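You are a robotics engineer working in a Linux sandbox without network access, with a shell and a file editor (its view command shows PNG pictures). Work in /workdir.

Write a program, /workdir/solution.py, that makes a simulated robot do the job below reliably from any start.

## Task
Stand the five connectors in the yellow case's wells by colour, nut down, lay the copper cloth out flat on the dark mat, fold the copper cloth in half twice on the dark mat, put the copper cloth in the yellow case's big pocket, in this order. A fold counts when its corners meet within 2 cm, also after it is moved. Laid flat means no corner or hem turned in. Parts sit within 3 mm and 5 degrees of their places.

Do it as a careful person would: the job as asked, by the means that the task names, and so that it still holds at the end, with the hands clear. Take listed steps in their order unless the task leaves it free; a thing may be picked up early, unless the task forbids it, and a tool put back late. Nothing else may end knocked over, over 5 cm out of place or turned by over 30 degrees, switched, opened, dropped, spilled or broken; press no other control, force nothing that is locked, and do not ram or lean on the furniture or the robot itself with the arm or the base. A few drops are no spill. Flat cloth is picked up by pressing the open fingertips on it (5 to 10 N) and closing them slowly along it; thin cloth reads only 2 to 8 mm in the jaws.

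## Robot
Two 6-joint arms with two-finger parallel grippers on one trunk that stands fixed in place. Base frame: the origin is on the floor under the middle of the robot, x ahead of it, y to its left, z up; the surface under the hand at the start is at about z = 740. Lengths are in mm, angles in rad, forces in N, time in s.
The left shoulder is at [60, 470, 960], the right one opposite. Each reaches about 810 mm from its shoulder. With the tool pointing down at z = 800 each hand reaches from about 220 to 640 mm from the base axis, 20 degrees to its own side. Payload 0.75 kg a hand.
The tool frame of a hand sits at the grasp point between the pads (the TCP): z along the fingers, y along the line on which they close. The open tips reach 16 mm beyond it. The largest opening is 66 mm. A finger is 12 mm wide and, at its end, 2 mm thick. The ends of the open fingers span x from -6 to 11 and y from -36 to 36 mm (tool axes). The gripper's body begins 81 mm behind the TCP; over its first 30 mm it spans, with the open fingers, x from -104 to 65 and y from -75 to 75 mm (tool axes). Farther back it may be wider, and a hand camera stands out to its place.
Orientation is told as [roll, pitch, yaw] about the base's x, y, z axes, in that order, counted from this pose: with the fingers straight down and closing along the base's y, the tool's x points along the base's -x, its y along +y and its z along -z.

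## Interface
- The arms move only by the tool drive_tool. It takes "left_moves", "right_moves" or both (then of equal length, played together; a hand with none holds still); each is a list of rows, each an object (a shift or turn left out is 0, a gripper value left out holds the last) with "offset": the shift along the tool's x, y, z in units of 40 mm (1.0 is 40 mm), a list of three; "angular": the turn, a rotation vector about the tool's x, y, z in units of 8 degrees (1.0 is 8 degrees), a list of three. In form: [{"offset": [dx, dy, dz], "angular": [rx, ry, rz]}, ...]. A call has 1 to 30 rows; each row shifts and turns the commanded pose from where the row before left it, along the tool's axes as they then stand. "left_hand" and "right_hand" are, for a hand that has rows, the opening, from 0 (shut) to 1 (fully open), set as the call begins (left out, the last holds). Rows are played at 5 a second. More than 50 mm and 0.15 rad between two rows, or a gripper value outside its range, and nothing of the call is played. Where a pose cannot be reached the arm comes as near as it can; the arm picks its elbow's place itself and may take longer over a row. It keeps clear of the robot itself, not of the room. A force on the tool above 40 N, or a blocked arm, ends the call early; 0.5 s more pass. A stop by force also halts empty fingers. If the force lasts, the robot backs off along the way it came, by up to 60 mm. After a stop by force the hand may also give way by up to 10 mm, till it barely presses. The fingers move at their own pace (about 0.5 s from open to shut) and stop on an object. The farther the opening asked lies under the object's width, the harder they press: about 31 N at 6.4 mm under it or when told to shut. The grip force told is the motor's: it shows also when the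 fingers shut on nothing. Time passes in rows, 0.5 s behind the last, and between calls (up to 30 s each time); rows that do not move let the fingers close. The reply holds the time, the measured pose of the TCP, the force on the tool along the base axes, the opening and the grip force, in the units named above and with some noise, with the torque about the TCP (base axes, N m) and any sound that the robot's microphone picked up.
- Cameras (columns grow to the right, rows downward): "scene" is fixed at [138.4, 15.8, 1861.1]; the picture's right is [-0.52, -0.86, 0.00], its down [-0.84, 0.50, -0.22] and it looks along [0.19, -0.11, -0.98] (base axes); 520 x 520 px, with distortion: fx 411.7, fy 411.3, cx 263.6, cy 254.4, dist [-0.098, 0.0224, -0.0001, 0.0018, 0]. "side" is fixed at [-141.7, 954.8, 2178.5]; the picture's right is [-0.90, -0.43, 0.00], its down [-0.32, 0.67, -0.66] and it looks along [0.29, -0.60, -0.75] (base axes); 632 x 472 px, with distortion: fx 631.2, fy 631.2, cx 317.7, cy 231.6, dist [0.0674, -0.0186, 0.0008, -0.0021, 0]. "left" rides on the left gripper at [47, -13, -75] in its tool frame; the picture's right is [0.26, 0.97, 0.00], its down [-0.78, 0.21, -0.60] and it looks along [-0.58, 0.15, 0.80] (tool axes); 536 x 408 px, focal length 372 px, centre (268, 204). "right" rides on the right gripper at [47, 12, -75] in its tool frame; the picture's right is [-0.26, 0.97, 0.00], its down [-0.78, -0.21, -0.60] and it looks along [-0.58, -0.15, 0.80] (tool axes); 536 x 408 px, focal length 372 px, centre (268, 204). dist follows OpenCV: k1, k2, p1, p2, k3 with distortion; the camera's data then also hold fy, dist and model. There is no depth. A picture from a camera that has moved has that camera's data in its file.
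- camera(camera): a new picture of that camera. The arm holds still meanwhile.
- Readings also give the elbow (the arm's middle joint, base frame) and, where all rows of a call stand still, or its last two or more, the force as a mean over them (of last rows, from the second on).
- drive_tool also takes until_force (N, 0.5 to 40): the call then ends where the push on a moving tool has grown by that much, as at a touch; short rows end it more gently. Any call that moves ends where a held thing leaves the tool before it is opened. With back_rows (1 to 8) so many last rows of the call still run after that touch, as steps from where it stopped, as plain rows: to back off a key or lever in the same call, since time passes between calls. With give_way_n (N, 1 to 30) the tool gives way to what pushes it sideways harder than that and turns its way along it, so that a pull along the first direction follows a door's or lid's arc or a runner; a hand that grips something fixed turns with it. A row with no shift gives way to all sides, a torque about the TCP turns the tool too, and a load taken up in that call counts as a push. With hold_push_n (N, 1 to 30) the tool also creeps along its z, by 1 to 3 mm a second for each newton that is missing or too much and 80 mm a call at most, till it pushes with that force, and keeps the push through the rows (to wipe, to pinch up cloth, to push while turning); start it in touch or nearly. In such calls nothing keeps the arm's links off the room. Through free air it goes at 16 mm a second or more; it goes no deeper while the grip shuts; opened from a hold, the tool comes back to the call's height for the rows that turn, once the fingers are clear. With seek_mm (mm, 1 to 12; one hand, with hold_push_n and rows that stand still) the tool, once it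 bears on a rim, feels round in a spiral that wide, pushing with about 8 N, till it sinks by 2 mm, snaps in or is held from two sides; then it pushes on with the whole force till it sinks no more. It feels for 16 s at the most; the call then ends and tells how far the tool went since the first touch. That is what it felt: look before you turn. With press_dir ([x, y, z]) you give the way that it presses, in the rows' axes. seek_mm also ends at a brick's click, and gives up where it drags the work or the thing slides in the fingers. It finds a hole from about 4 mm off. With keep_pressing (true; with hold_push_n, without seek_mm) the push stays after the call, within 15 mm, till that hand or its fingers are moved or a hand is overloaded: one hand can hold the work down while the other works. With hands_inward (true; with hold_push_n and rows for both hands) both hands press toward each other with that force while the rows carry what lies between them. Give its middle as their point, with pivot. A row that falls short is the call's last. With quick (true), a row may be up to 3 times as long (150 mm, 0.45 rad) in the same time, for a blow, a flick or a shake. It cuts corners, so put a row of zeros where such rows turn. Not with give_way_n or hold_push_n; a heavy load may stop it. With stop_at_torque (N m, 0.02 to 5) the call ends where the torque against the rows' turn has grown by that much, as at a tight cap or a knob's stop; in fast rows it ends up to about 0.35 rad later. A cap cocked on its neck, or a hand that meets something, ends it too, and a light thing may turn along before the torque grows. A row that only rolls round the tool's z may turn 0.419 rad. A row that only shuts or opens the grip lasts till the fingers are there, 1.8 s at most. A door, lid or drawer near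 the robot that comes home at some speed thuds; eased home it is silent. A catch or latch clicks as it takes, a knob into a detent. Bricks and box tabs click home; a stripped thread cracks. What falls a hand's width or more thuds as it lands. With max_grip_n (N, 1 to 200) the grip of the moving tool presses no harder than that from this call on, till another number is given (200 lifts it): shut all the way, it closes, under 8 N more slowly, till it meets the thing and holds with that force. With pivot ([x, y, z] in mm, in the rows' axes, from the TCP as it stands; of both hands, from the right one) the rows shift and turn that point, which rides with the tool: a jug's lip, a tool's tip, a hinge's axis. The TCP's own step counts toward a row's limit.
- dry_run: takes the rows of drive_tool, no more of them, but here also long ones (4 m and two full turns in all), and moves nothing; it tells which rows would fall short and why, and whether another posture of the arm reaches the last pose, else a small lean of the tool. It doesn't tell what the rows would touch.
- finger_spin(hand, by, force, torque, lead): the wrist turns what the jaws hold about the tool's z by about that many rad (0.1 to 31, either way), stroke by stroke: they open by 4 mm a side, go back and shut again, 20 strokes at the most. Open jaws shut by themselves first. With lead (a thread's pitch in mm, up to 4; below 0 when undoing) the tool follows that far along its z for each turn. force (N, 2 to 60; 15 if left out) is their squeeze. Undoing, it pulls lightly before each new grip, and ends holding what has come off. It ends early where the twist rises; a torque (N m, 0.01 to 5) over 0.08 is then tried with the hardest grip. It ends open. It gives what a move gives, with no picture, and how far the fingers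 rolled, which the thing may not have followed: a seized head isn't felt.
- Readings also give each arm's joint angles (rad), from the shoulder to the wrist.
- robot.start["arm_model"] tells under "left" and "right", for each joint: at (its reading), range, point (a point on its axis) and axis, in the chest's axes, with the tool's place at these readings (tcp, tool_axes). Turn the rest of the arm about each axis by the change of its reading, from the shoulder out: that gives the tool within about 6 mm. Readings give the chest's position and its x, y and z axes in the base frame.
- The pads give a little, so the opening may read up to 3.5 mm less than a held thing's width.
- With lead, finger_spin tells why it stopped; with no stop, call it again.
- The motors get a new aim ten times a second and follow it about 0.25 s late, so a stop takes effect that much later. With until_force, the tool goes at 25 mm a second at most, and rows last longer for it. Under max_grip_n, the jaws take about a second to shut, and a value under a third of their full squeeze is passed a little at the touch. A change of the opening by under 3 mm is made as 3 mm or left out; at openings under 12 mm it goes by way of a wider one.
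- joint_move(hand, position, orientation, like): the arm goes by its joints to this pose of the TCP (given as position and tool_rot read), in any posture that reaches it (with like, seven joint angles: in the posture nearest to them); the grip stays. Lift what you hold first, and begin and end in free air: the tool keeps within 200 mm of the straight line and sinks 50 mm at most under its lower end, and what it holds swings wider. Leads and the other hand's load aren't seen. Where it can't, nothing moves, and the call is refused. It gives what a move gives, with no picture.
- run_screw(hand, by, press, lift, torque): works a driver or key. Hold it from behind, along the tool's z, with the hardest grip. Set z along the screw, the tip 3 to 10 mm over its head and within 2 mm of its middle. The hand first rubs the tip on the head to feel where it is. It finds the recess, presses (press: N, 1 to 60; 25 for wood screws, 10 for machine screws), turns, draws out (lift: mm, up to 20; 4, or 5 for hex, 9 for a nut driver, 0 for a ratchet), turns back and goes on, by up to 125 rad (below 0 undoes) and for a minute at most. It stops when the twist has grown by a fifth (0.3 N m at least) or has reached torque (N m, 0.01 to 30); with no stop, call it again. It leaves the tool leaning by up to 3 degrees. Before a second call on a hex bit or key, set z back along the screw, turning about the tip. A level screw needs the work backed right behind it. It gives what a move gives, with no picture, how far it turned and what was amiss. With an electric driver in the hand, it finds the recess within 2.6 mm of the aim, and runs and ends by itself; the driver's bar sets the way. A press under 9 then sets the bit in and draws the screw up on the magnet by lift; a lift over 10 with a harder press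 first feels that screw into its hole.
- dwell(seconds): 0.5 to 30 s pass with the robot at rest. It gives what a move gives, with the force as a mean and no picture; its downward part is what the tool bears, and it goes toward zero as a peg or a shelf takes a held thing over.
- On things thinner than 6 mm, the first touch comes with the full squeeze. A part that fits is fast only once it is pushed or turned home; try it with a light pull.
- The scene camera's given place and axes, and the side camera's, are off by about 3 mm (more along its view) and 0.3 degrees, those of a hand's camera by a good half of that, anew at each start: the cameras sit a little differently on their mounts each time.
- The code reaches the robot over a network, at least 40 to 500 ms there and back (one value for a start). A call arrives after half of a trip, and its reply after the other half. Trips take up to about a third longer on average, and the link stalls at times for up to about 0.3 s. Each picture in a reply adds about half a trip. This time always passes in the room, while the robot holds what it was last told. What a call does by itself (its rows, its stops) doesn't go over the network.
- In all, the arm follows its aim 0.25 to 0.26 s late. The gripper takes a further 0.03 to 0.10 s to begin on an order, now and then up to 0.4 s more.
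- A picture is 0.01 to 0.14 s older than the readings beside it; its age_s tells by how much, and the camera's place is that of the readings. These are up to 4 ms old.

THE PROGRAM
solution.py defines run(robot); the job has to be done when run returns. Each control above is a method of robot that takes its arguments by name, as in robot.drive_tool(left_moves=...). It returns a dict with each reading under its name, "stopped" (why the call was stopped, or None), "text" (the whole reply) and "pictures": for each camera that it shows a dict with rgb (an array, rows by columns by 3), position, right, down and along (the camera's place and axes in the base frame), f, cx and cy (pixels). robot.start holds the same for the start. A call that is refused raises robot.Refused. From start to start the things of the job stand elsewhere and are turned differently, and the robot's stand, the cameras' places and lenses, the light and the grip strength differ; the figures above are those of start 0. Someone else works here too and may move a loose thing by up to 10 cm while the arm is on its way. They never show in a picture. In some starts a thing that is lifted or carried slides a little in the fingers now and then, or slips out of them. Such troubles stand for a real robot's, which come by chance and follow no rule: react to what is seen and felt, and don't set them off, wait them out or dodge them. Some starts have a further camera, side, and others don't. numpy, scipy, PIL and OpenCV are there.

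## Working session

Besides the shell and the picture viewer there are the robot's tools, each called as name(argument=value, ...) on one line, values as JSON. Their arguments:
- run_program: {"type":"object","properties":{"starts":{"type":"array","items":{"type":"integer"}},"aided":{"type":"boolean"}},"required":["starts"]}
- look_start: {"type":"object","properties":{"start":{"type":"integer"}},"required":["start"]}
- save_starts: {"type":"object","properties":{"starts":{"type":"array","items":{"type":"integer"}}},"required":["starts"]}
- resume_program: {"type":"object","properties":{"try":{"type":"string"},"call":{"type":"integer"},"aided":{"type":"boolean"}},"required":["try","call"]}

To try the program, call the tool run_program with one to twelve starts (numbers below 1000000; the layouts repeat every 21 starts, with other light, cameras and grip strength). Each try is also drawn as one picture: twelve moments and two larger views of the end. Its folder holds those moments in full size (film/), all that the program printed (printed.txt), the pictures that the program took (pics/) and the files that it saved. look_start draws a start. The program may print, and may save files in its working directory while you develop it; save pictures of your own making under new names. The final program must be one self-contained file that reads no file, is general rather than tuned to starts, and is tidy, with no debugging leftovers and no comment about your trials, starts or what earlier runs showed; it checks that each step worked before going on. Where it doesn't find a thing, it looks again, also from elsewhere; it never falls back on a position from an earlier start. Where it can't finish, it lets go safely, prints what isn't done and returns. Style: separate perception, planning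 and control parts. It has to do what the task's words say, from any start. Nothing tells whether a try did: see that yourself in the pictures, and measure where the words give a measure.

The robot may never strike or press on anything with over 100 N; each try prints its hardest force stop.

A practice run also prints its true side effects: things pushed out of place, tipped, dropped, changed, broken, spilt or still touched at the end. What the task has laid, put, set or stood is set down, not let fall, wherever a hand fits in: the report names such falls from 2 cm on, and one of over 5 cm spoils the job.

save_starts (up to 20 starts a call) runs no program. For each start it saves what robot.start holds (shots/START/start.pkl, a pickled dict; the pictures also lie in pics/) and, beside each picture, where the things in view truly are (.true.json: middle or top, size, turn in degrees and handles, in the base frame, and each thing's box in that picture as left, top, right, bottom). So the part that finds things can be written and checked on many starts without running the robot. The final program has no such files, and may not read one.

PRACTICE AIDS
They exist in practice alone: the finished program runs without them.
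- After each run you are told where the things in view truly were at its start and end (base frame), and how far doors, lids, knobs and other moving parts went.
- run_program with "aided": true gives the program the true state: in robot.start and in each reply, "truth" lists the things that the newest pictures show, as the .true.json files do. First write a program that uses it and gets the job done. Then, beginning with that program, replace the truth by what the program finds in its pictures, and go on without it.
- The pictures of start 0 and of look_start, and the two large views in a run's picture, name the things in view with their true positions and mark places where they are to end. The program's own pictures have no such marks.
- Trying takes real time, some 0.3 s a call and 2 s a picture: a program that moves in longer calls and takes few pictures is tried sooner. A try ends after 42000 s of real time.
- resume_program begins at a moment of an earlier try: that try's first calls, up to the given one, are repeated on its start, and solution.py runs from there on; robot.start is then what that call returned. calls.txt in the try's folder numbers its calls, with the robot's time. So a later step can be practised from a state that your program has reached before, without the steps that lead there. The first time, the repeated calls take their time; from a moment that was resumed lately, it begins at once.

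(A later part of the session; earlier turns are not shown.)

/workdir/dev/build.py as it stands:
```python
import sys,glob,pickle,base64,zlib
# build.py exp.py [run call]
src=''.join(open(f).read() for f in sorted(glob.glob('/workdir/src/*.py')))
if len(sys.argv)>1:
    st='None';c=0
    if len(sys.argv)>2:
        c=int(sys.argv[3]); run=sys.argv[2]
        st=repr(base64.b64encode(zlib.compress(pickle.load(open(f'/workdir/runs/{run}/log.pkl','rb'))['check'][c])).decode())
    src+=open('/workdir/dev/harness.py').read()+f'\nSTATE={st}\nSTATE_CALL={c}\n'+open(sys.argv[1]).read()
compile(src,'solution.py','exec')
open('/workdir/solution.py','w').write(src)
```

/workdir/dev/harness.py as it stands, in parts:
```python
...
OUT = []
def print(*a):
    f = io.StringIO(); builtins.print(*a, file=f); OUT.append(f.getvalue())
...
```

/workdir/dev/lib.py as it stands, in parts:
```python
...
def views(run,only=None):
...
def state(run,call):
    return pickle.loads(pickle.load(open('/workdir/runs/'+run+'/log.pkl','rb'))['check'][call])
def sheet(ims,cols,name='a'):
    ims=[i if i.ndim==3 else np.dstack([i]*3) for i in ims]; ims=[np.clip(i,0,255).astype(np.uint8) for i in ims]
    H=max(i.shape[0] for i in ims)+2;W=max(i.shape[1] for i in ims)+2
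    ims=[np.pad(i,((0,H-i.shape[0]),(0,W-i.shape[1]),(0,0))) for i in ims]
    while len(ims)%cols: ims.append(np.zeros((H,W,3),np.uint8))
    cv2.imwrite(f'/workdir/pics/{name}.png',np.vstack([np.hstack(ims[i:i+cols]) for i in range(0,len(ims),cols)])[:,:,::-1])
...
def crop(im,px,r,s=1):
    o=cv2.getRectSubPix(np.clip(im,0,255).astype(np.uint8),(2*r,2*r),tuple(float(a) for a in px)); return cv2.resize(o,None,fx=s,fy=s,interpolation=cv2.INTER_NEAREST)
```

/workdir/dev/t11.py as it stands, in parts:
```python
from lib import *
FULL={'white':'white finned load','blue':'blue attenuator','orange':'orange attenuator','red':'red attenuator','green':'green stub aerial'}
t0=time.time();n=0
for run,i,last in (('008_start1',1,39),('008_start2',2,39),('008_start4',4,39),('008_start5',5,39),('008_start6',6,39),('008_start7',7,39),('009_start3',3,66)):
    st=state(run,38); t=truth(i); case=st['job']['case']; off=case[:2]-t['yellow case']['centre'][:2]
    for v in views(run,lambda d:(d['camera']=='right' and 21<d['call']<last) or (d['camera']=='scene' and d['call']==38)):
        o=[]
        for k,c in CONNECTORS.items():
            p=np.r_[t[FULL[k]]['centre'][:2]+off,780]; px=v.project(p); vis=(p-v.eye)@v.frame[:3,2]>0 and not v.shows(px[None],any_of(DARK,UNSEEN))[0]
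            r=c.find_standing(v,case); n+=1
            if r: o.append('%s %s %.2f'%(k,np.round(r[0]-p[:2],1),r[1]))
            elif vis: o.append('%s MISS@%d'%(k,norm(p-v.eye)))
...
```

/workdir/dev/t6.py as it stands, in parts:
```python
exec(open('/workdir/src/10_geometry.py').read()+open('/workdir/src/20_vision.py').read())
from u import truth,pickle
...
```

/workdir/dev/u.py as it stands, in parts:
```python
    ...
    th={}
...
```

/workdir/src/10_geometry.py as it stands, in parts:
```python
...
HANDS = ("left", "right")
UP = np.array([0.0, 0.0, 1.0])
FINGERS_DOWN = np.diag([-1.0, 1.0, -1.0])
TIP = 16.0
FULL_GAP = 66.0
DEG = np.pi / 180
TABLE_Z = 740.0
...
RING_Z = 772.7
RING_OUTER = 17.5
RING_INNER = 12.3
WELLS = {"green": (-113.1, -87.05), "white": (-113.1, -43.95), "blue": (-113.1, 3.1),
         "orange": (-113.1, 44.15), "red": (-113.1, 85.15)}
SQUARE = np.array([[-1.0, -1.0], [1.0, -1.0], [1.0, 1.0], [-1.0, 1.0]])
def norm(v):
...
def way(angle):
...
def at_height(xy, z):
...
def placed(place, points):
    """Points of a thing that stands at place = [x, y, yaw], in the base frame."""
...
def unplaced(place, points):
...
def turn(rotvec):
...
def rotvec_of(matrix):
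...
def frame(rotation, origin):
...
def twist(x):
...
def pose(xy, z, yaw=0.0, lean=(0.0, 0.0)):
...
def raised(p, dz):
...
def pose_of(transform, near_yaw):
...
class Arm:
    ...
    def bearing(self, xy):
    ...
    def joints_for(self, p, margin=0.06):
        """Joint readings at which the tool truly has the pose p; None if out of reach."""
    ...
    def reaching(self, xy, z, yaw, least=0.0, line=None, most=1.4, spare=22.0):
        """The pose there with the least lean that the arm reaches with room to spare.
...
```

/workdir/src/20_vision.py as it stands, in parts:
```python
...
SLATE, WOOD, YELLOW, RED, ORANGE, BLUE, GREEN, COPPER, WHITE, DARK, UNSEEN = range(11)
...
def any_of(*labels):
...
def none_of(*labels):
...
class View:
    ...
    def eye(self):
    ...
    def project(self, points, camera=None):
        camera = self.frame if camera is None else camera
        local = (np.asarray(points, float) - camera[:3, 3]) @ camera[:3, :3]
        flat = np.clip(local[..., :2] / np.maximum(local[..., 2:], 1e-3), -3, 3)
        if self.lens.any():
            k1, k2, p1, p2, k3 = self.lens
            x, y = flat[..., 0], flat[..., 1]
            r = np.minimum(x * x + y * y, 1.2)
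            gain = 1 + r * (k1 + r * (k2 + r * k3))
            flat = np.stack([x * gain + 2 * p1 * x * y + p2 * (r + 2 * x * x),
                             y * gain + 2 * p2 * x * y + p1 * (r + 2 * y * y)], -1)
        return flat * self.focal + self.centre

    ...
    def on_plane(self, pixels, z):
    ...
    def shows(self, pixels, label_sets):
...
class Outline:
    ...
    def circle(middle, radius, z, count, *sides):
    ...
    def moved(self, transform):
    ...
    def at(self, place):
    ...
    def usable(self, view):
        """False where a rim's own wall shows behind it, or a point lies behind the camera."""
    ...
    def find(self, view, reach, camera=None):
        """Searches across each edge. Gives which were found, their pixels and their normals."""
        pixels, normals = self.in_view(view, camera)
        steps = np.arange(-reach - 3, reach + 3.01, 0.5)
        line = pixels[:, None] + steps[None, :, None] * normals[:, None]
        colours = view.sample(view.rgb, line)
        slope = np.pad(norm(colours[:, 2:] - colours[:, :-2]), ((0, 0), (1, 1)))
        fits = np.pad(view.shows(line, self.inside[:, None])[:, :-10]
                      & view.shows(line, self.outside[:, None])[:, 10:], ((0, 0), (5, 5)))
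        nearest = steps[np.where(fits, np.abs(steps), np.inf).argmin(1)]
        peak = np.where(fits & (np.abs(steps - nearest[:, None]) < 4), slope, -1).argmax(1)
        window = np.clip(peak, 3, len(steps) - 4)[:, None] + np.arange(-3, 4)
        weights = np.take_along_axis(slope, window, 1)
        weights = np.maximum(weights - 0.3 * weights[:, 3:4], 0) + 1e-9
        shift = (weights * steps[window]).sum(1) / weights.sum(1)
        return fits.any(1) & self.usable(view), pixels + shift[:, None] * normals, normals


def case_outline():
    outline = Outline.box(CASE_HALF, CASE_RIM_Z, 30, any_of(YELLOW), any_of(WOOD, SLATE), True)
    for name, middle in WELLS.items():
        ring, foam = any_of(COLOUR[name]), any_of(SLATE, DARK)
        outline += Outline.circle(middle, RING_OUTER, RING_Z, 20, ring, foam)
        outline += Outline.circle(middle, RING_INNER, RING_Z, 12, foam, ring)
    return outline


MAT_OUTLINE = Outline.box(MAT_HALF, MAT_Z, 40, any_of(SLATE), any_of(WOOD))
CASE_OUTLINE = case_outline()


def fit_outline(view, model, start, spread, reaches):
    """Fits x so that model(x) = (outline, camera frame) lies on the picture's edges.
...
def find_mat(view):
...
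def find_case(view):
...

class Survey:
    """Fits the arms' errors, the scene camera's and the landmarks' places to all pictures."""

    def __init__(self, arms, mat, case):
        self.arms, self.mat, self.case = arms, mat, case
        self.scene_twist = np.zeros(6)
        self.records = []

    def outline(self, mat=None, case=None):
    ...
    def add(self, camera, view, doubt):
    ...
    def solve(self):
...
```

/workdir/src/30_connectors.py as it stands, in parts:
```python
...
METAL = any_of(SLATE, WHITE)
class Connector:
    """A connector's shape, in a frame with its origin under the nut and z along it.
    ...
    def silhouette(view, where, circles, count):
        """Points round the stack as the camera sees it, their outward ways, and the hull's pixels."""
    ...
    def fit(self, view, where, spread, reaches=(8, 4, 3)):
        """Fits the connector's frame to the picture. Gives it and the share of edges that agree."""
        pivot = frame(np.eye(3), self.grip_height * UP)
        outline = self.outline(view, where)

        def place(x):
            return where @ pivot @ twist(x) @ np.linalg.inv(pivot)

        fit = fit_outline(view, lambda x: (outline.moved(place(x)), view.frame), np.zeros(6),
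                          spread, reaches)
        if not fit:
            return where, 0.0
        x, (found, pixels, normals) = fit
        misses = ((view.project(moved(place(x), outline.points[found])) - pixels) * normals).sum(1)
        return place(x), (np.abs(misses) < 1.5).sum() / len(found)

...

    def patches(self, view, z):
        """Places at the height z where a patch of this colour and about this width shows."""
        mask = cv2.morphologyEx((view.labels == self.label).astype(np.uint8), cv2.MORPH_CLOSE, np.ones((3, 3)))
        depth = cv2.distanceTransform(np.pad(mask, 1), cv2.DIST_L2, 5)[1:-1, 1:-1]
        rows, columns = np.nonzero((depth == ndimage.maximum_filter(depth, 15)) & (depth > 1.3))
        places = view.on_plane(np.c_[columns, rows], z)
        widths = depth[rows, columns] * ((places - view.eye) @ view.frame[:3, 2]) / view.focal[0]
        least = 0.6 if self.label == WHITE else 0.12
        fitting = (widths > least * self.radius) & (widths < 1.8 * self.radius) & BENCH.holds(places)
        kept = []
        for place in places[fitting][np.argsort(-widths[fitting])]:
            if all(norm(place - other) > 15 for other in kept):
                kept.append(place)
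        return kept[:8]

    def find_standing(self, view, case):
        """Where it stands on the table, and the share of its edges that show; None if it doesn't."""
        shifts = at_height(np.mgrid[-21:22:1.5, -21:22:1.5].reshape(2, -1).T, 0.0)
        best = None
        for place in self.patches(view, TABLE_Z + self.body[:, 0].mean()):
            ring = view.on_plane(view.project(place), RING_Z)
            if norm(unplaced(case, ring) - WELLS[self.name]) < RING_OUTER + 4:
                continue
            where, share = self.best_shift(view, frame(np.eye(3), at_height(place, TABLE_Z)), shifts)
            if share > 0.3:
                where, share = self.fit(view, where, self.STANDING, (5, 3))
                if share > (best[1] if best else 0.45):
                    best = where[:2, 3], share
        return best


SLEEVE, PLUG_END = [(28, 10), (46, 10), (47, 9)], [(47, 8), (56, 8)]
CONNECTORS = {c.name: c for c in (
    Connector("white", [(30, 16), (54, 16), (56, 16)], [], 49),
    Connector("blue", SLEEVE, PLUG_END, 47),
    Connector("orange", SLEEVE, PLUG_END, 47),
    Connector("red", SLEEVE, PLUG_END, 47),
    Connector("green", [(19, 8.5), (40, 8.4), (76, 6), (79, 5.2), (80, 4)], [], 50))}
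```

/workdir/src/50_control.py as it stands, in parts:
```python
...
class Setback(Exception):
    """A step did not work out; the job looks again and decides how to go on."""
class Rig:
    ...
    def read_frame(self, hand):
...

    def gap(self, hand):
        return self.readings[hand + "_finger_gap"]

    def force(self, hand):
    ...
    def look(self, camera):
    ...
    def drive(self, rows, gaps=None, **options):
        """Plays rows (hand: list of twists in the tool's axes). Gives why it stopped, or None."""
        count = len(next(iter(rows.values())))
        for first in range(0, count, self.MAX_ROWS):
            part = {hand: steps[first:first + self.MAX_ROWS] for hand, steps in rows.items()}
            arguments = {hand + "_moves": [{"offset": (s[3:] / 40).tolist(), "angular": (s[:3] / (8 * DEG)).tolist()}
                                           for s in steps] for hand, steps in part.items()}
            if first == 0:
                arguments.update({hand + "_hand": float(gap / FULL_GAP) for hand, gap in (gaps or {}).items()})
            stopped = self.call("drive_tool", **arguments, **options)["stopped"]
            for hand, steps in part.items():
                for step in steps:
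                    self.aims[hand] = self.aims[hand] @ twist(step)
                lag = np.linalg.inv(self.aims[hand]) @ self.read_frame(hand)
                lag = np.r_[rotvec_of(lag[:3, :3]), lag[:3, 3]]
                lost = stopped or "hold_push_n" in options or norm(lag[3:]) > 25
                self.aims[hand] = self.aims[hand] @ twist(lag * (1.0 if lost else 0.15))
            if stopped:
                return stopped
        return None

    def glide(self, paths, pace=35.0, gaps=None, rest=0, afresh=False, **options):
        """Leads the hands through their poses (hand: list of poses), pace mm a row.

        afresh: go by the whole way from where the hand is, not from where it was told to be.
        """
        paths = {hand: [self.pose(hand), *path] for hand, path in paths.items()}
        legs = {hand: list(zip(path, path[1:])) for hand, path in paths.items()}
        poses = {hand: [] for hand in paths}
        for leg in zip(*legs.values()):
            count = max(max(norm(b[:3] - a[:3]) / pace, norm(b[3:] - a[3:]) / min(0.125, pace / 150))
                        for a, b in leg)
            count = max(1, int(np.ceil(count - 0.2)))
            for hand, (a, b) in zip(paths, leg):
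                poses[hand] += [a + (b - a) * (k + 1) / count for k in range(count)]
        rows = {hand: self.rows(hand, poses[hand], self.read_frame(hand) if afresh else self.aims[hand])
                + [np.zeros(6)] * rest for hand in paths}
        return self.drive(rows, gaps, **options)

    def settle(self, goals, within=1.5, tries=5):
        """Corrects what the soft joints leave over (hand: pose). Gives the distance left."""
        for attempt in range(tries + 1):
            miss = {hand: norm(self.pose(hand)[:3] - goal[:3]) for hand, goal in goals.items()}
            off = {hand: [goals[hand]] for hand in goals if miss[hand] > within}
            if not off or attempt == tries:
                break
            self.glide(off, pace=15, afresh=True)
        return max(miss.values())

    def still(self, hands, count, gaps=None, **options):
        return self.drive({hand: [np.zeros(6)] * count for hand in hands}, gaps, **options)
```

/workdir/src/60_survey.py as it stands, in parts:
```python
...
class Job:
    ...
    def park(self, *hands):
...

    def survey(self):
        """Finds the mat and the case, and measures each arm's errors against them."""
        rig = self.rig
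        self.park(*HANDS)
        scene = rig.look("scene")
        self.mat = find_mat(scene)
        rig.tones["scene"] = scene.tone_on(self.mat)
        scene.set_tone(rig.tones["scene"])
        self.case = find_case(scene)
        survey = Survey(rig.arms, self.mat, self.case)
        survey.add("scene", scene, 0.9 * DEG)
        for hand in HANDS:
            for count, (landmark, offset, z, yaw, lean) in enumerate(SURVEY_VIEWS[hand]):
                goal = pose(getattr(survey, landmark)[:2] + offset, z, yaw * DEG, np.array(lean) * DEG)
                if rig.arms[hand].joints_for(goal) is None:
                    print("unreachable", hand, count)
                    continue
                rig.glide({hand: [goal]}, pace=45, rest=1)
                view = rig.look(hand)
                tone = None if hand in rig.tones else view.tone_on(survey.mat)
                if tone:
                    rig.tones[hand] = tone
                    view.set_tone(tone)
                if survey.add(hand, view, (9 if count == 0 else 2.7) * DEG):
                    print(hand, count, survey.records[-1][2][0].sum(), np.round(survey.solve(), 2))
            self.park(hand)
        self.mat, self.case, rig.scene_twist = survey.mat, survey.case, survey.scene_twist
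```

```bash
cd /workdir/dev; sed -i 's/        if self.lens.any():\n            flat = cv2.undistort/XX/' ../src/20_vision.py; python3 - <<'E'
s=open('/workdir/src/20_vision.py').read()
s=s.replace('''        if self.lens.any():
            flat = cv2.undistortPoints''','''        if self.lens.any() and flat.size:
            flat = cv2.undistortPoints''')
open('/workdir/src/20_vision.py','w').write(s)
E
python3 t11.py
```

```text
1 24 r white [-1.   1.3] 0.86 | orange [-1.4  0.7] 0.85
1 26 r white [ 0.7 -0.9] 0.54 | green [0.2 0. ] 0.65
1 28 r orange [ 0.3 -1.4] 0.63
1 30 r white [315.4 365.5] 0.47
1 34 r white [ 458. 1024.] 0.57
1 38 s white [ 0.4 -1.3] 1.00 | blue MISS@1086 | orange MISS@1102 | red MISS@1132 | green [-0.6 -0.5] 0.97
2 24 r white [-0.1 -2.3] 0.91 | orange [-3.1 77. ] 0.48 | red [-1.  -0.9] 0.77
2 26 r white [-0.1 -0.7] 0.54
2 28 r orange [-2.4 78.5] 0.45 | red [-0.5  0.1] 0.78
2 34 r white [ 473.3 1084.1] 0.66
2 38 s white [ 0.2 -2.1] 1.00 | blue MISS@1092 | orange MISS@1153 | red [-0.8 -0.6] 0.84 | green [-1.1 -1.4] 1.00
4 24 r white [ 3.  -1.2] 0.86 | orange [ 2.1 -0.8] 0.92 | green [ 0.6 -1.7] 0.98
4 26 r white [ 1.5 -1. ] 0.97 | orange MISS@304
4 28 r green [-0.2 -0.6] 0.67
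4 30 r white [304.7 327.7] 0.53
4 34 r white [ 484.9 1055.5] 0.66
4 38 s white [ 0.2 -1.3] 1.00 | blue MISS@1112 | orange MISS@1143 | red MISS@1149 | green [3.6 2. ] 0.88
5 24 r orange [ 1.7 -1.1] 0.57 | red [ 1.2 -1.5] 0.85
5 28 r orange MISS@210 | red [-0.1 -0.1] 0.81
5 34 r white [569.8 950.3] 0.60
5 38 s white [-0.2 -1.1] 1.00 | blue [-0.5 -0.7] 0.95 | orange [ 0.2 -1. ] 0.93 | red MISS@1146 | green [-0.8  0.6] 0.97
6 22 r orange [-0.5  0.4] 0.55
6 24 r white [ 0.6 -1.3] 0.51 | orange [ 1.1 -1.3] 0.83 | red [ 2.  -3.3] 0.90 | green [ 0.8 -1. ] 0.73
6 26 r orange [-0.1  0.4] 0.79
6 34 r white [577.4 872.6] 0.57
6 38 s white [-0.3 -1. ] 1.00 | blue MISS@1149 | orange [-1.4  0.6] 0.98 | red [-0.3 -1.1] 1.00 | green [-0.3 -0.1] 0.97
7 24 r red [-0.5 -2.3] 0.82
7 26 r white MISS@327
7 30 r white [388.  566.6] 0.54
7 34 r white [ 527.4 1021.7] 0.60
7 38 s white [-0.7  0.2] 1.00 | blue MISS@1086 | orange [-1.7  0.2] 0.91 | red [-1.6  0.7] 0.96 | green [-0.4  0.6] 0.97
3 24 r white [ 0.6 -2.6] 0.86 | blue [ 0.6 -0.4] 0.83 | red [ 1.2 -1.9] 0.95
3 26 r white [-1.6  0.7] 0.94 | red [-1.1  1.8] 0.63
3 28 r blue MISS@218
3 34 r white [474.5 987.9] 0.57
3 38 s white [-1.2 -1.9] 1.00 | blue MISS@1193 | orange MISS@1219 | red MISS@1252 | green [4.5 3.8] 0.88
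3 40 r blue [-0.9  0.1] 0.97 | orange [-0.3  0.7] 0.79 | green [-0.3  0. ] 0.98
3 42 r white [ 0.2 -1. ] 1.00 | orange [-0.   0.3] 0.49 | red [ 0.7 -0.5] 0.89
3 44 r white [-0.  -0.8] 0.81 | red [ 0.3 -0.3] 0.93
3 55 r white [-0.  -1.2] 0.97 | red [ 0.4 -0.6] 0.97
3 59 r white [-0.1 -1. ] 0.97 | red [ 0.1 -0.2] 0.80
3 65 r white [-0.  -1.4] 0.95 | red [ 0.1 -0.5] 0.74
0.026627810105033543
```

```bash
cd /workdir/src; python3 - <<'E'
s=open('20_vision.py').read()
s=s.replace('''def case_outline():''','''def case_outline():''')
s=s.replace('''        return fits.any(1) & self.usable(view), pixels + shift[:, None] * normals, normals
''','''        return fits.any(1) & self.usable(view), pixels + shift[:, None] * normals, normals

    def agreeing(self, view):
        """Which of the points lie on an edge with their colours."""
        found, pixels, _ = self.find(view, 3)
        return found & (norm(pixels - view.project(self.points)) < 1.6)

    def best_shift(self, view, reach, step):
        """The level shift under which most points find their colours, and their share."""
        shifts = at_height(np.mgrid[-reach:reach + 0.1:step, -reach:reach + 0.1:step].reshape(2, -1).T, 0.0)
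        fits = np.ones((len(shifts), len(self.points)), bool)
        for side, labels in ((-step, self.inside), (step, self.outside)):
            fits &= view.shows(view.project(self.points + side * self.outward + shifts[:, None]), labels)
        shares = (fits & self.usable(view)).mean(1)
        return shifts[(shares - 1e-4 * norm(shifts)).argmax()], shares.max()
''')
s=s.replace('''class Survey:''','''def case_near(view, guess):
    """The case's place from a close look at its wells; None if it isn't near the guess."""
    shift, _ = CASE_OUTLINE.at(guess).best_shift(view, 12, 1.5)
    fit = fit_outline(view, lambda x: (CASE_OUTLINE.at(x), view.frame), guess + shift,
                      np.array([20, 20, 0.03]), (10, 5, 3))
    if fit and (CASE_OUTLINE.at(fit[0]).agreeing(view) & ~CASE_OUTLINE.rim).sum() >= 16:
        return fit[0]
    return None


class Survey:''')
open('20_vision.py','w').write(s)

s=open('30_connectors.py').read()
a=s.index("        x, (found, pixels, normals) = fit\n"); b=s.index("    def patches")
s=s[:a]+'''        where = place(fit[0])
        return where, self.outline(view, where).moved(where).agreeing(view).mean()

    def filled(self, view, where):
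        """The share of its body's picture that shows its colours, as far as nothing hides it."""
        rim = self.silhouette(view, where, self.body, 24)[0]
        inner = rim.mean(0) + np.linspace(0.1, 0.8, 5)[:, None, None] * (rim - rim.mean(0))
        pixels = view.project(moved(where, inner))
        seen = view.shows(pixels, none_of(DARK))
        return view.shows(pixels, any_of(self.label) | METAL).sum() / max(seen.sum(), 1)

'''+s[b:]
a=s.index("        shifts = at_height(np.mgrid[-21"); b=s.index("SLEEVE, PLUG_END")
s=s[:a]+'''        best = None
        for place in self.patches(view, TABLE_Z + self.body[:, 0].mean()):
            on_case = unplaced(case, view.on_plane(view.project(place), RING_Z))
            if norm(on_case - WELLS[self.name]) < RING_OUTER + 4 or norm(on_case - (-110, 0)) > 400:
                continue
            where = frame(np.eye(3), at_height(place, TABLE_Z))
            shift, share = self.outline(view, where).moved(where).best_shift(view, 21, 1.5)
            if share > 0.3:
                where, share = self.fit(view, frame(np.eye(3), shift) @ where, self.STANDING, (5, 3))
                if share > (best[1] if best else 0.6) and self.filled(view, where) > 0.8:
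                    best = where[:2, 3], share
        return best


'''+s[b:]
s=s.replace("[], 49)","[], 50)").replace("PLUG_END, 47)","PLUG_END, 48)").replace("(80, 4)], [], 50)","(80, 4)], [], 48)")
open('30_connectors.py','w').write(s)

s=open('50_control.py').read()
s=s.replace('''                lag = np.linalg.inv(self.aims[hand]) @ self.read_frame(hand)
                lag = np.r_[rotvec_of(lag[:3, :3]), lag[:3, 3]]
                lost = stopped or "hold_push_n" in options or norm(lag[3:]) > 25
                self.aims[hand] = self.aims[hand] @ twist(lag * (1.0 if lost else 0.15))
''','''                if stopped or "hold_push_n" in options or norm(self.lag(hand)[3:]) > 25:
                    self.aims[hand] = self.read_frame(hand)
''')
s=s.replace('''    def gap(self, hand):''','''    def lag(self, hand):
        """The twist from where the hand was told to be to where it is."""
        step = np.linalg.inv(self.aims[hand]) @ self.read_frame(hand)
        return np.r_[rotvec_of(step[:3, :3]), step[:3, 3]]

    def gap(self, hand):''')
s=s.replace("rest=0, afresh=False, **options","rest=0, heed=0.2, **options")
s=s.replace("        afresh: go by the whole way from where the hand is, not from where it was told to be.","        heed: the share of the joints' present lag that the way makes up for.")
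s=s.replace('''        rows = {hand: self.rows(hand, poses[hand], self.read_frame(hand) if afresh else self.aims[hand])
                + [np.zeros(6)] * rest for hand in paths}
''','''        for hand in paths:
            self.aims[hand] = self.aims[hand] @ twist(heed * self.lag(hand))
        rows = {hand: self.rows(hand, poses[hand], self.aims[hand]) + [np.zeros(6)] * rest
                for hand in paths}
''')
a=s.index("    def settle"); b=s.index("    def still")
s=s[:a]+'''    def descend(self, goals, heights, **options):
        """Comes down on the goals (hand: pose) by way of these heights above them.

        The joints keep turning one way, so their lag is steady and each step can make up for it.
        """
        for height in heights:
            stopped = self.glide({hand: [raised(goal, height)] for hand, goal in goals.items()},
                                 pace=5, heed=0.75, **options)
            if stopped:
                raise Setback("the way down is blocked")

'''+s[b:]
s=s.replace('''        paths = {hand: [self.pose(hand), *path] for hand, path in paths.items()}
''','''        paths = {hand: [self.pose(hand), *path] for hand, path in paths.items()}
''')
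open('50_control.py','w').write(s)
s=open('10_geometry.py').read()
s=s.replace("RING_INNER = 12.3\n","RING_INNER = 12.3\nWELL_FLOOR_Z = 750.0\n")
open('10_geometry.py','w').write(s)
E
cat > 40_planning.py <<'E'


# ======================================================================================
# Planning
# ======================================================================================

def finger_room(p, gap, posts):
    """The least distance from the fingers, which widen upward, to posts [x, y, top, radius]."""
    rise = posts[:, 2] - (p[2] - TIP)
    posts, rise = posts[rise > -3], np.maximum(rise[rise > -3], 0)
    x, y = np.abs(unplaced(p[[0, 1, 3]], posts)).T
    beside = np.maximum(x - 10 - 0.3 * rise, 0)
    behind = np.maximum(np.maximum(y - gap / 2 - 3 - 0.22 * rise, gap / 2 - y), 0)
    return np.min(np.hypot(beside, behind) - posts[:, 3], initial=100.0)


def roomy_pose(arm, xy, z, gap, posts, liked_yaw):
    """The upright pose there that leaves the fingers most room among the posts."""
    poses = [pose(xy, z, yaw) for yaw in arm.bearing(xy) + np.arange(-100, 101, 5) * DEG]
    poses.sort(key=lambda p: 2 * abs(p[3] - liked_yaw) - min(finger_room(p, gap, posts), 16))
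    for p in poses:
        if all(arm.joints_for(raised(p, dz)) is not None for dz in (0, 100)):
            return p
    return None
E
cat > 70_seating.py <<'E'


class Seating:
    """Stands the connectors in their wells with the right hand."""

    HAND = "right"
    CLEAR_Z = 842.0
    # Places to look from: offset in the case's frame, yaw (degrees).
    LOOKOUTS = [((-215, 50), 0), ((-200, -130), 0), ((-110, -190), -20), ((-170, -30), -60),
                ((-170, -30), 60), ((-230, 110), 50), ((-210, -220), -40), ((-20, -170), 20),
                ((-90, 20), 0), ((-150, 170), 20)]

    def __init__(self, job):
        self.job, self.rig, self.arm = job, job.rig, job.rig.arms[self.HAND]
        self.standing = {}
        self.seated = set()

    def well(self, connector):
        return placed(self.job.case, WELLS[connector.name])

    def posts(self, but):
        """What stands in the fingers' way, as rows of [x, y, top, radius]."""
        wall = placed(self.job.case, CASE_OUTLINE.points[CASE_OUTLINE.rim])
        posts = [[*point, 0.0] for point in wall]
        for name, other in CONNECTORS.items():
            if other is not but and name in self.seated:
                posts.append([*self.well(other), WELL_FLOOR_Z + other.length, other.radius])
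            elif other is not but and name in self.standing:
                posts.append([*self.standing[name][0], TABLE_Z + other.length, other.radius])
        return np.array(posts)

    def go_over(self, goal, **options):
        """Goes to a pose above everything on the table, rising first."""
        now = self.rig.pose(self.HAND)
        if self.rig.glide({self.HAND: [raised(now, max(0, min(goal[2], 900) - now[2])), goal]}, rest=1, **options):
            raise Setback("the hand was stopped on its way")

    def seat_seen(self, view, connector):
        """Whether the picture shows the connector standing on the floor of its well."""
        aim = frame(np.eye(3), at_height(self.well(connector), WELL_FLOOR_Z))
        where, share = connector.fit(view, aim, connector.SEATED, (6, 4, 3))
        print("   seat", connector.name, where[:3, 3] - aim[:3, 3], where[:2, 2] / DEG, share, connector.filled(view, where))
        return share > 0.5 and norm(where[:3, 3] - aim[:3, 3]) < 6 and connector.filled(view, where) > 0.8

    def look_round(self):
        """Looks from one place after another till all loose connectors are found."""
        self.standing = {}
        for offset, yaw in self.LOOKOUTS:
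            goal = self.arm.reaching(placed(self.job.case, offset), 980, yaw * DEG)
            if goal is None:
                continue
            self.go_over(goal, pace=45, gaps={self.HAND: FULL_GAP})
            view = self.rig.look(self.HAND)
            for name in set(CONNECTORS) - self.seated:
                found = CONNECTORS[name].find_standing(view, self.job.case)
                if found and found[1] > self.standing.get(name, (None, 0))[1]:
                    self.standing[name] = found
            if len(self.standing) + len(self.seated) == len(CONNECTORS):
                break
        print("standing", self.standing)

    def spot(self, connector):
        """Looks again at a standing connector and gives its place."""
        found = connector.find_standing(self.rig.look(self.HAND), self.job.case)
        if not found:
            raise Setback(f"the {connector.name} connector is not where it was")
        self.standing[connector.name] = found
        return found[0]

    def pick_up(self, connector):
        """Grips the standing connector. Gives its frame in the tool's."""
        rig, hand, gap = self.rig, self.HAND, 2 * connector.radius + 18
        xy, z = self.standing[connector.name][0], TABLE_Z + connector.grip_height
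        for _ in range(4):
            grip = roomy_pose(self.arm, xy, z, gap, self.posts(connector), self.arm.bearing(xy))
            if grip is None:
                raise Setback(f"the {connector.name} connector is out of reach")
            self.go_over(raised(grip, self.CLEAR_Z + TIP + 10 - z), pace=40, gaps={hand: FULL_GAP})
            xy = self.spot(connector)
            if norm(xy - grip[:2]) < 6:
                break
        over_top = connector.length + TIP + 12 - connector.grip_height
        grip[:2] = xy
        rig.glide({hand: [raised(grip, over_top + 10)]}, pace=12, gaps={hand: gap}, heed=0.5)
        rig.descend({hand: grip}, [over_top])
        xy = self.spot(connector)
        if norm(xy - grip[:2]) > 6:
            raise Setback(f"the {connector.name} connector has been moved")
        grip[:2] = xy
        rig.descend({hand: grip}, np.linspace(over_top, 0, 5)[1:])
        print("  grip", connector.name, "yaw %.0f room %.0f" % (grip[3] / DEG, finger_room(grip, gap, self.posts(connector))), (rig.pose(hand) - grip)[:3])
        rig.still([hand], 4, gaps={hand: 0})
        tool = rig.tool(hand)
        held = frame(np.linalg.inv(tool[:3, :3]) @ turn(grip[3] * UP), moved(np.linalg.inv(tool), at_height(xy, TABLE_Z)))
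        held[1, 3] = 0
        del self.standing[connector.name]
        return self.held_frame(connector, rig.look(hand), held)

    def held_frame(self, connector, view, expected):
        """Where the connector now sits in the tool's frame."""
        if self.rig.gap(self.HAND) < connector.radius:
            raise Setback(f"the {connector.name} connector is not in the fingers")
        where, share = connector.fit(view, view.tool @ expected, connector.HELD, (25, 12, 6, 3))
        held = np.linalg.inv(view.tool) @ where
        print("   held", held[:3, 3], held[:2, 2] / DEG, "was", expected[:3, 3], "share %.2f" % share, "gap", self.rig.gap(self.HAND))
        return held if share > 0.35 else expected

    def over_well(self, connector, held, yaw):
        """The hand's pose that has the nut upright at the mouth of the well."""
        mouth = frame(turn(yaw * UP), at_height(self.well(connector), RING_Z))
        return pose_of(mouth @ np.linalg.inv(held), yaw)

    def depth(self, held):
        return RING_Z - (self.rig.tool(self.HAND) @ held)[2, 3]

    def aim_at_well(self, connector, held):
        """Looks at the well and the connector. Gives its frame in the tool's, or None if the case is gone."""
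        view = self.rig.look(self.HAND)
        held = self.held_frame(connector, view, held)
        case = case_near(view, self.job.case)
        if case is None:
            return None
        print("   case", placed(case, WELLS[connector.name]) - self.well(connector), (case[2] - self.job.case[2]) / DEG)
        self.job.case = case
        return held

    def put_in(self, connector, held):
        """Carries the connector to its well and lowers it to the floor."""
        rig, hand, gap = self.rig, self.HAND, 2 * connector.radius + 12
        for attempt in range(6):
            z = WELL_FLOOR_Z + connector.grip_height
            room = roomy_pose(self.arm, self.well(connector), z, gap, self.posts(connector), rig.pose(hand)[3])
            if room is None:
                raise Setback("the wells are out of reach")
            self.go_over(raised(self.over_well(connector, held, room[3]), self.CLEAR_Z - RING_Z), pace=25)
            for heights in ([], [34, 26, 19], [13, 8, 3]):
                rig.descend({hand: self.over_well(connector, held, room[3])}, heights)
                seen = self.aim_at_well(connector, held)
                if seen is None:
                    break
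                held = seen
            if seen is None:
                self.go_over(raised(rig.pose(hand), 60))
                self.job.find_landmarks()
                continue
            mouth = self.over_well(connector, held, room[3])
            print("  mouth", (rig.pose(hand) - mouth)[:3], (rig.pose(hand) - mouth)[3:] / DEG)
            rig.descend({hand: mouth}, [-3])
            print("  in", (rig.pose(hand) - mouth)[:3], rig.force(hand))
            if self.press_home(held):
                rig.still([hand], 3, gaps={hand: gap})
                return
        raise Setback(f"the {connector.name} connector does not go into its well")

    def press_home(self, held):
        """Pushes down lightly till the nut sinks no more. Gives whether it is on the well's floor."""
        depth, stalls = self.depth(held), 0
        for _ in range(8):
            self.rig.still([self.HAND], 5, hold_push_n=5)
            before, depth = depth, self.depth(held)
            print("   push depth %.1f" % depth, self.rig.force(self.HAND))
            stalls = stalls + 1 if depth - before < 1 else 0
            if stalls >= (1 if depth > 19 else 2):
                break
        return depth > 17

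    def seat(self, connector):
        self.put_in(connector, self.pick_up(connector))
        now = self.rig.pose(self.HAND)
        self.rig.glide({self.HAND: [raised(now, 25), raised(now, self.CLEAR_Z + TIP + 10 - now[2])]}, pace=12, rest=1)
        if self.seat_seen(self.rig.look(self.HAND), connector):
            self.seated.add(connector.name)
        else:
            raise Setback(f"the {connector.name} connector does not stand in its well")

    def run(self):
        """Gives the names of the connectors that could not be seated."""
        self.look_round()
        for _ in range(12):
            waiting = [c for name, c in CONNECTORS.items() if name in self.standing]
            if not waiting:
                break
            try:
                self.seat(waiting[0])
            except Setback as setback:
                print("SETBACK", setback)
                self.look_round()
        return sorted(set(CONNECTORS) - self.seated)
E
python3 - <<'E'
s=open('/workdir/src/60_survey.py').read()
s=s.replace('''    def survey(self):''','''    def find_landmarks(self):
        """Finds the mat and the case again, with the hands out of the scene camera's way."""
        self.park(*HANDS)
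        scene = self.rig.look("scene")
        mat, case = find_mat(scene), find_case(scene)
        if mat is not None and norm(mat[:2] - self.mat[:2]) > 4:
            self.mat = mat
        if case is not None:
            self.case = case
        return scene

    def survey(self):''')
s=s.replace('''                    print(hand, count, survey.records[-1][2][0].sum(), np.round(survey.solve(), 2))
''','''                    survey.solve()
''')
open('/workdir/src/60_survey.py','w').write(s)
E
cd ../dev; python3 t11.py | grep -v " s " | head -40; cat > e7.py <<'E'
def experiment(job):
    job.survey()
    left=Seating(job).run(); builtins.print('left',left,'setbacks',sum('SETBACK' in l for l in OUT))
    job.park('right')
E
python3 build.py e7.py; python3 - <<'E'
from lib import *
V={v.call:v for v in views('009_start3',lambda d:d['call']>60)}
case=state('009_start3',38)['job']['case']
for k,c,z,calls in (('white',0,48,(67,69,73,77)),('blue',0,49.7,(95,97,104,108)),('orange',0,49.5,(123,125,132,136)),('green',0,48.8,(183,185,192,196))):
    C=CONNECTORS[k]
    for call in calls:
        v=V[call]; e=frame(FINGERS_DOWN,(0,0,z)); w,s=C.fit(v,v.tool@e,C.HELD,(25,12,6,3)); h=np.linalg.inv(v.tool)@w; cs=case_near(v,case)
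        print(k,call,h[:3,3],h[:2,2]/DEG,'%.2f'%s, cs if cs is None else (placed(cs,WELLS[k])-placed(case,WELLS[k]),(CASE_OUTLINE.at(cs).agreeing(v)&~CASE_OUTLINE.rim).sum()))
E
```

```text
1 24 r white [-1.   1.3] 0.86 | orange [-1.4  0.7] 0.85
1 26 r white MISS@321 | green [0.2 0. ] 0.67
1 28 r orange [ 0.3 -1.4] 0.63
2 24 r white [-0.1 -2.3] 0.91 | red [-1.  -0.9] 0.73
2 26 r white MISS@319
2 28 r red [-0.5  0.1] 0.81
4 24 r white [ 3.  -1.2] 0.86 | orange [ 2.1 -0.8] 0.92 | green [ 0.6 -1.7] 1.00
4 26 r white [ 1.5 -1. ] 0.97 | orange MISS@304
4 28 r green [-0.2 -0.6] 0.67
5 24 r orange MISS@245 | red [ 1.2 -1.5] 0.84
5 28 r orange MISS@210 | red [-0.1 -0.1] 0.80
6 22 r orange MISS@253
6 24 r white MISS@255 | orange [ 1.1 -1.3] 0.83 | red [ 2.  -3.3] 0.90 | green [ 0.8 -1. ] 0.73
6 26 r orange [-0.1  0.4] 0.79
7 24 r red [-0.5 -2.3] 0.81
7 26 r white MISS@327
3 24 r white [ 0.6 -2.6] 0.86 | blue [ 0.6 -0.4] 0.83 | red [ 1.2 -1.9] 0.95
3 26 r white [-1.6  0.7] 0.94 | red [-1.1  1.8] 0.60
3 28 r blue MISS@218
3 40 r blue [-0.9  0.1] 0.97 | orange [-0.3  0.7] 0.80 | green [-0.3  0. ] 0.98
3 42 r white [ 0.2 -1. ] 1.00 | orange MISS@278 | red [ 0.7 -0.5] 0.89
3 44 r white [-0.  -0.8] 0.81 | red [ 0.3 -0.3] 0.93
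3 55 r white [-0.  -1.2] 0.97 | red [ 0.4 -0.6] 0.97
3 59 r white [-0.1 -1. ] 0.97 | red [ 0.1 -0.2] 0.81
3 65 r white [-0.  -1.4] 0.97 | red [ 0.1 -0.5] 0.76
0.02019015326016191
white 67 [-3.42  0.98 46.98] [0.85 0.65] 0.84 None
white 69 [-3.82  0.79 46.63] [0.96 0.68] 0.95 None
white 73 [-4.69 -1.18 47.22] [1.09 0.66] 0.84 (array([-0.21,  0.21]), np.int64(83))
white 77 [-4.09 -0.79 46.93] [0.55 0.06] 0.84 (array([ 1.06, -0.5 ]), np.int64(85))
blue 95 [ 3.02 -0.26 50.94] [-3.88  0.09] 0.64 (array([ 1.15, -0.69]), np.int64(51))
blue 97 [ 2.87 -0.06 50.34] [-3.44  0.12] 0.59 (array([ 1.26, -0.28]), np.int64(71))
blue 104 [ 2.91 -0.89 50.55] [-2.99  0.32] 0.48 (array([0.53, 0.1 ]), np.int64(46))
blue 108 [ 3.31 -0.49 50.63] [-3.61 -0.43] 0.44 (array([ 0.78, -0.04]), np.int64(37))
orange 123 [ 1.74  0.83 50.18] [-2.99  0.45] 0.80 (array([ 2.26, -1.22]), np.int64(19))
orange 125 [ 1.61  0.86 49.54] [-2.57  0.49] 0.73 (array([ 1.46, -0.88]), np.int64(24))
orange 132 [ 0.96 -1.27 49.78] [-2.7   0.35] 0.66 (array([ 0.64, -0.05]), np.int64(22))
orange 136 [ 1.42 -0.27 50.33] [-3.55 -1.05] 0.64 (array([ 0.76, -0.19]), np.int64(17))
green 183 [-1.25  0.36 47.53] [1.7  0.56] 0.53 None
green 185 [-0.98  0.14 47.53] [1.49 0.47] 0.55 (array([3.16, 0.28]), np.int64(48))
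green 192 [-1.11 -0.88 47.76] [1.25 0.42] 0.53 (array([3.19, 0.23]), np.int64(27))
green 196 [-0.85 -0.92 47.96] [0.97 0.25] 0.37 (array([ 4.84, -1.93]), np.int64(20))
```

```bash
cd /workdir/dev; cat >> lib.py <<'E'
def overlay(v,o,r=75,s=3,centre=None):
    px=v.project(o.points); c=np.rint(px.mean(0) if centre is None else centre); im=crop(v.rgb*1.4,c-.5,r,s); ok=o.agreeing(v)
    for p,k in zip(px,ok): cv2.circle(im,tuple(np.rint((p-c+r+.5)*s-.5).astype(int)),1,(0,255,255) if k else (255,0,255),-1)
    return im
E
python3 - <<'E'
from lib import *
V={v.call:v for v in views('009_start3',lambda d:d['call']>50)}
case=state('009_start3',38)['job']['case']; ims=[]
for k,call in (('white',65),('blue',93),('orange',121),('red',150)):
    C=CONNECTORS[k]; v=V[call]; r=C.find_standing(v,case); print(r); w=frame(np.eye(3),at_height(r[0],740)); ims.append(overlay(v,C.outline(v,w).moved(w),100,2))
for k,call,z in (('white',73,48),('blue',104,49.7),('orange',132,49.5),('green',192,48.8)):
    C=CONNECTORS[k]; v=V[call]; w,s=C.fit(v,v.tool@frame(FINGERS_DOWN,(0,0,z)),C.HELD,(25,12,6,3)); ims.append(overlay(v,C.outline(v,w).moved(w),100,2))
sheet(ims,4)
E
```

```text
(array([ 383.75, -585.99]), np.float64(0.9736842105263158))
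(array([ 298.46, -444.79]), np.float64(0.890625))
(array([ 293.87, -509.65]), np.float64(0.921875))
(array([ 419.95, -632.88]), np.float64(0.640625))
```

View /workdir/pics/a.png

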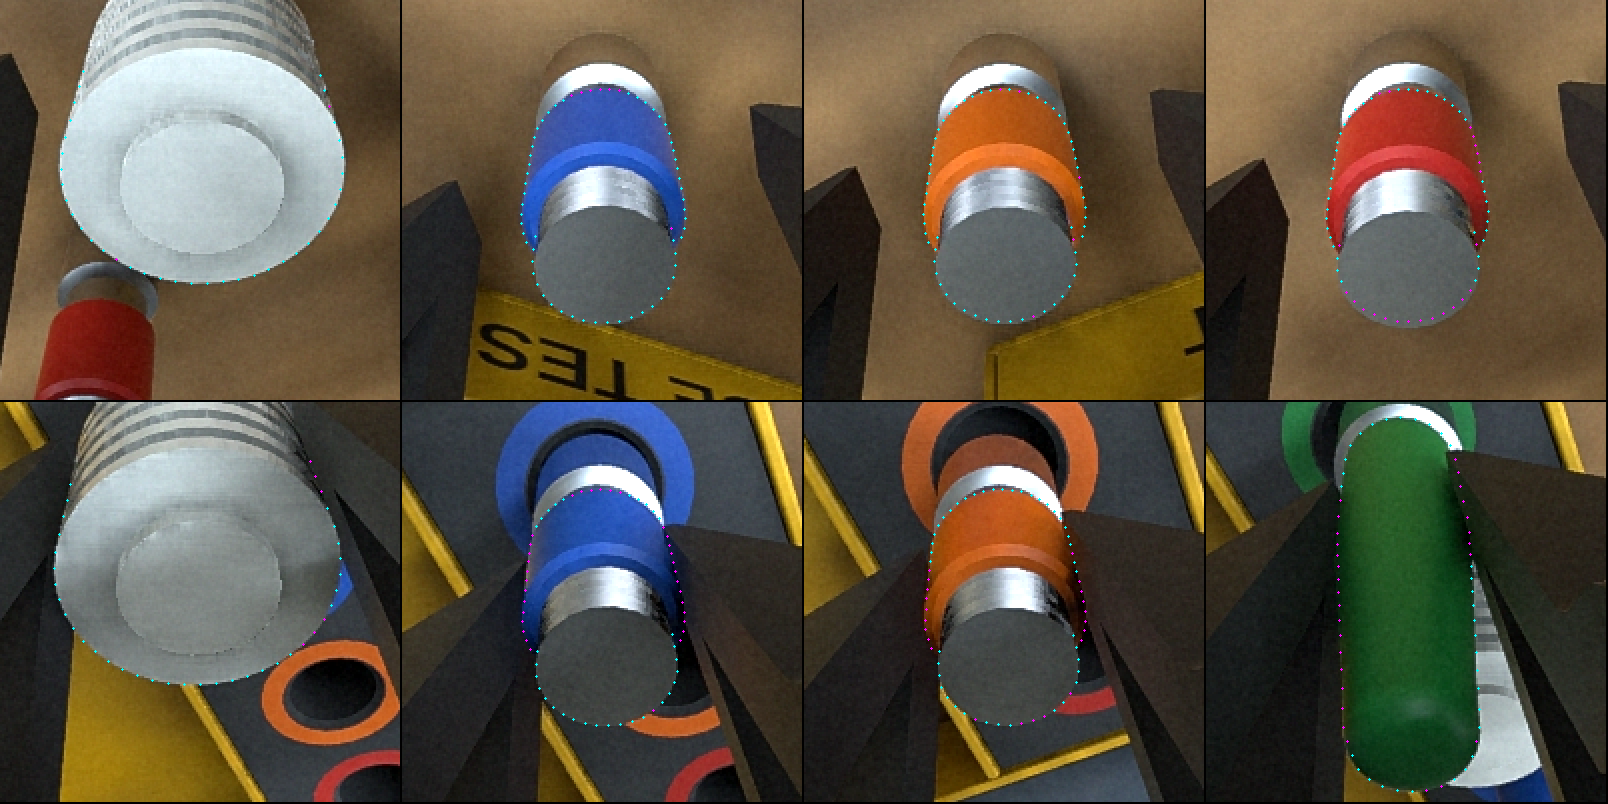

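```bash
cd /workdir/dev; python3 - <<'E'
from lib import *
V={v.call:v for v in views('009_start3',lambda d:d['call']>39)}
case=state('009_start3',38)['job']['case']
S={'blue':(40,84,90,93),'orange':(40,115,118,121),'red':(42,55,59,65,143,147,150),'white':(42,55,59,65),'green':(40,172,175,181)}
def ev(k,body,cap):
    C=Connector(k,body,cap,48); P=[];sh=[];res=[]
    for c in S[k]:
        r=C.find_standing(V[c],case)
        if not r: continue
        w=frame(np.eye(3),at_height(r[0],740)); o=C.outline(V[c],w).moved(w); f,px,n=o.find(V[c],4); e=((px-V[c].project(o.points))*n).sum(1)[f]
        P.append(r[0]); res.append(np.mean(np.minimum(e**2,2)))
    return np.array(P),np.mean(res)
for b in (26.5,27,27.5,28):
    for t in (56,56.5,57):
        o=[ev(k,[(b,10),(46,10),(47,9)],[(47,8),(t,8)]) for k in ('blue','orange','red')]
        print(b,t,[('%.2f'%r,'%.2f'%norm(P.std(0))) for P,r in o])
for t in (55,55.5,56,56.5):
    P,r=ev('white',[(30,16),(t-2,16),(t,16)],[]); print(t,r,P.std(0))
for b in (18,19,20,21):
  for t in (79.5,80,80.5):
    P,r=ev('green',[(b,8.5),(40,8.4),(t-4,6),(t-1,5.2),(t,4)],[]); print(b,t,'%.2f'%r,P.std(0),len(P))
E
```

```text
26.5 56 [('0.25', '0.25'), ('0.17', '0.39'), ('0.29', '0.54')]
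26.5 56.5 [('0.29', '0.20'), ('0.22', '0.39'), ('0.19', '0.53')]
26.5 57 [('0.43', '0.23'), ('0.39', '0.47'), ('0.31', '0.50')]
27 56 [('0.24', '0.25'), ('0.20', '0.38'), ('0.35', '0.42')]
27 56.5 [('0.25', '0.23'), ('0.20', '0.40'), ('0.21', '0.44')]
27 57 [('0.39', '0.22'), ('0.32', '0.44'), ('0.24', '0.38')]
27.5 56 [('0.27', '0.24'), ('0.23', '0.37'), ('0.41', '0.33')]
27.5 56.5 [('0.24', '0.23'), ('0.21', '0.40'), ('0.29', '0.32')]
27.5 57 [('0.32', '0.23'), ('0.25', '0.43'), ('0.23', '0.31')]
28 56 [('0.30', '0.24'), ('0.31', '0.36'), ('0.43', '0.29')]
28 56.5 [('0.25', '0.25'), ('0.22', '0.40'), ('0.38', '0.24')]
28 57 [('0.31', '0.25'), ('0.24', '0.44'), ('0.24', '0.24')]
55 0.4569080243940443 [0.23 0.29]
55.5 0.34183488374884896 [0.16 0.23]
56 0.1857895882355018 [0.14 0.15]
56.5 0.09189158769982674 [0.14 0.1 ]
18 79.5 0.42 [0.03 0.07] 4
18 80 0.45 [0.04 0.07] 4
18 80.5 0.46 [0.04 0.09] 4
19 79.5 0.44 [0.07 0.06] 4
19 80 0.42 [0.09 0.08] 4
19 80.5 0.44 [0.05 0.1 ] 4
20 79.5 0.55 [0.11 0.08] 4
20 80 0.45 [0.13 0.07] 4
20 80.5 0.44 [0.17 0.11] 4
21 79.5 0.68 [0.09 0.07] 4
21 80 0.51 [0.21 0.08] 4
21 80.5 0.43 [0.21 0.11] 4
```

```bash
cd /workdir/dev; sed -i 's/\[(28, 10), (46, 10), (47, 9)\], \[(47, 8), (56, 8)\]/[(27.2, 10), (46, 10), (47, 9)], [(47, 8), (56.5, 8)]/; s/(54, 16), (56, 16)/(54, 16), (56.6, 16)/; s/(19, 8.5)/(18.7, 8.5)/' ../src/30_connectors.py; python3 build.py e7.py
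```

```text
(no output)
```

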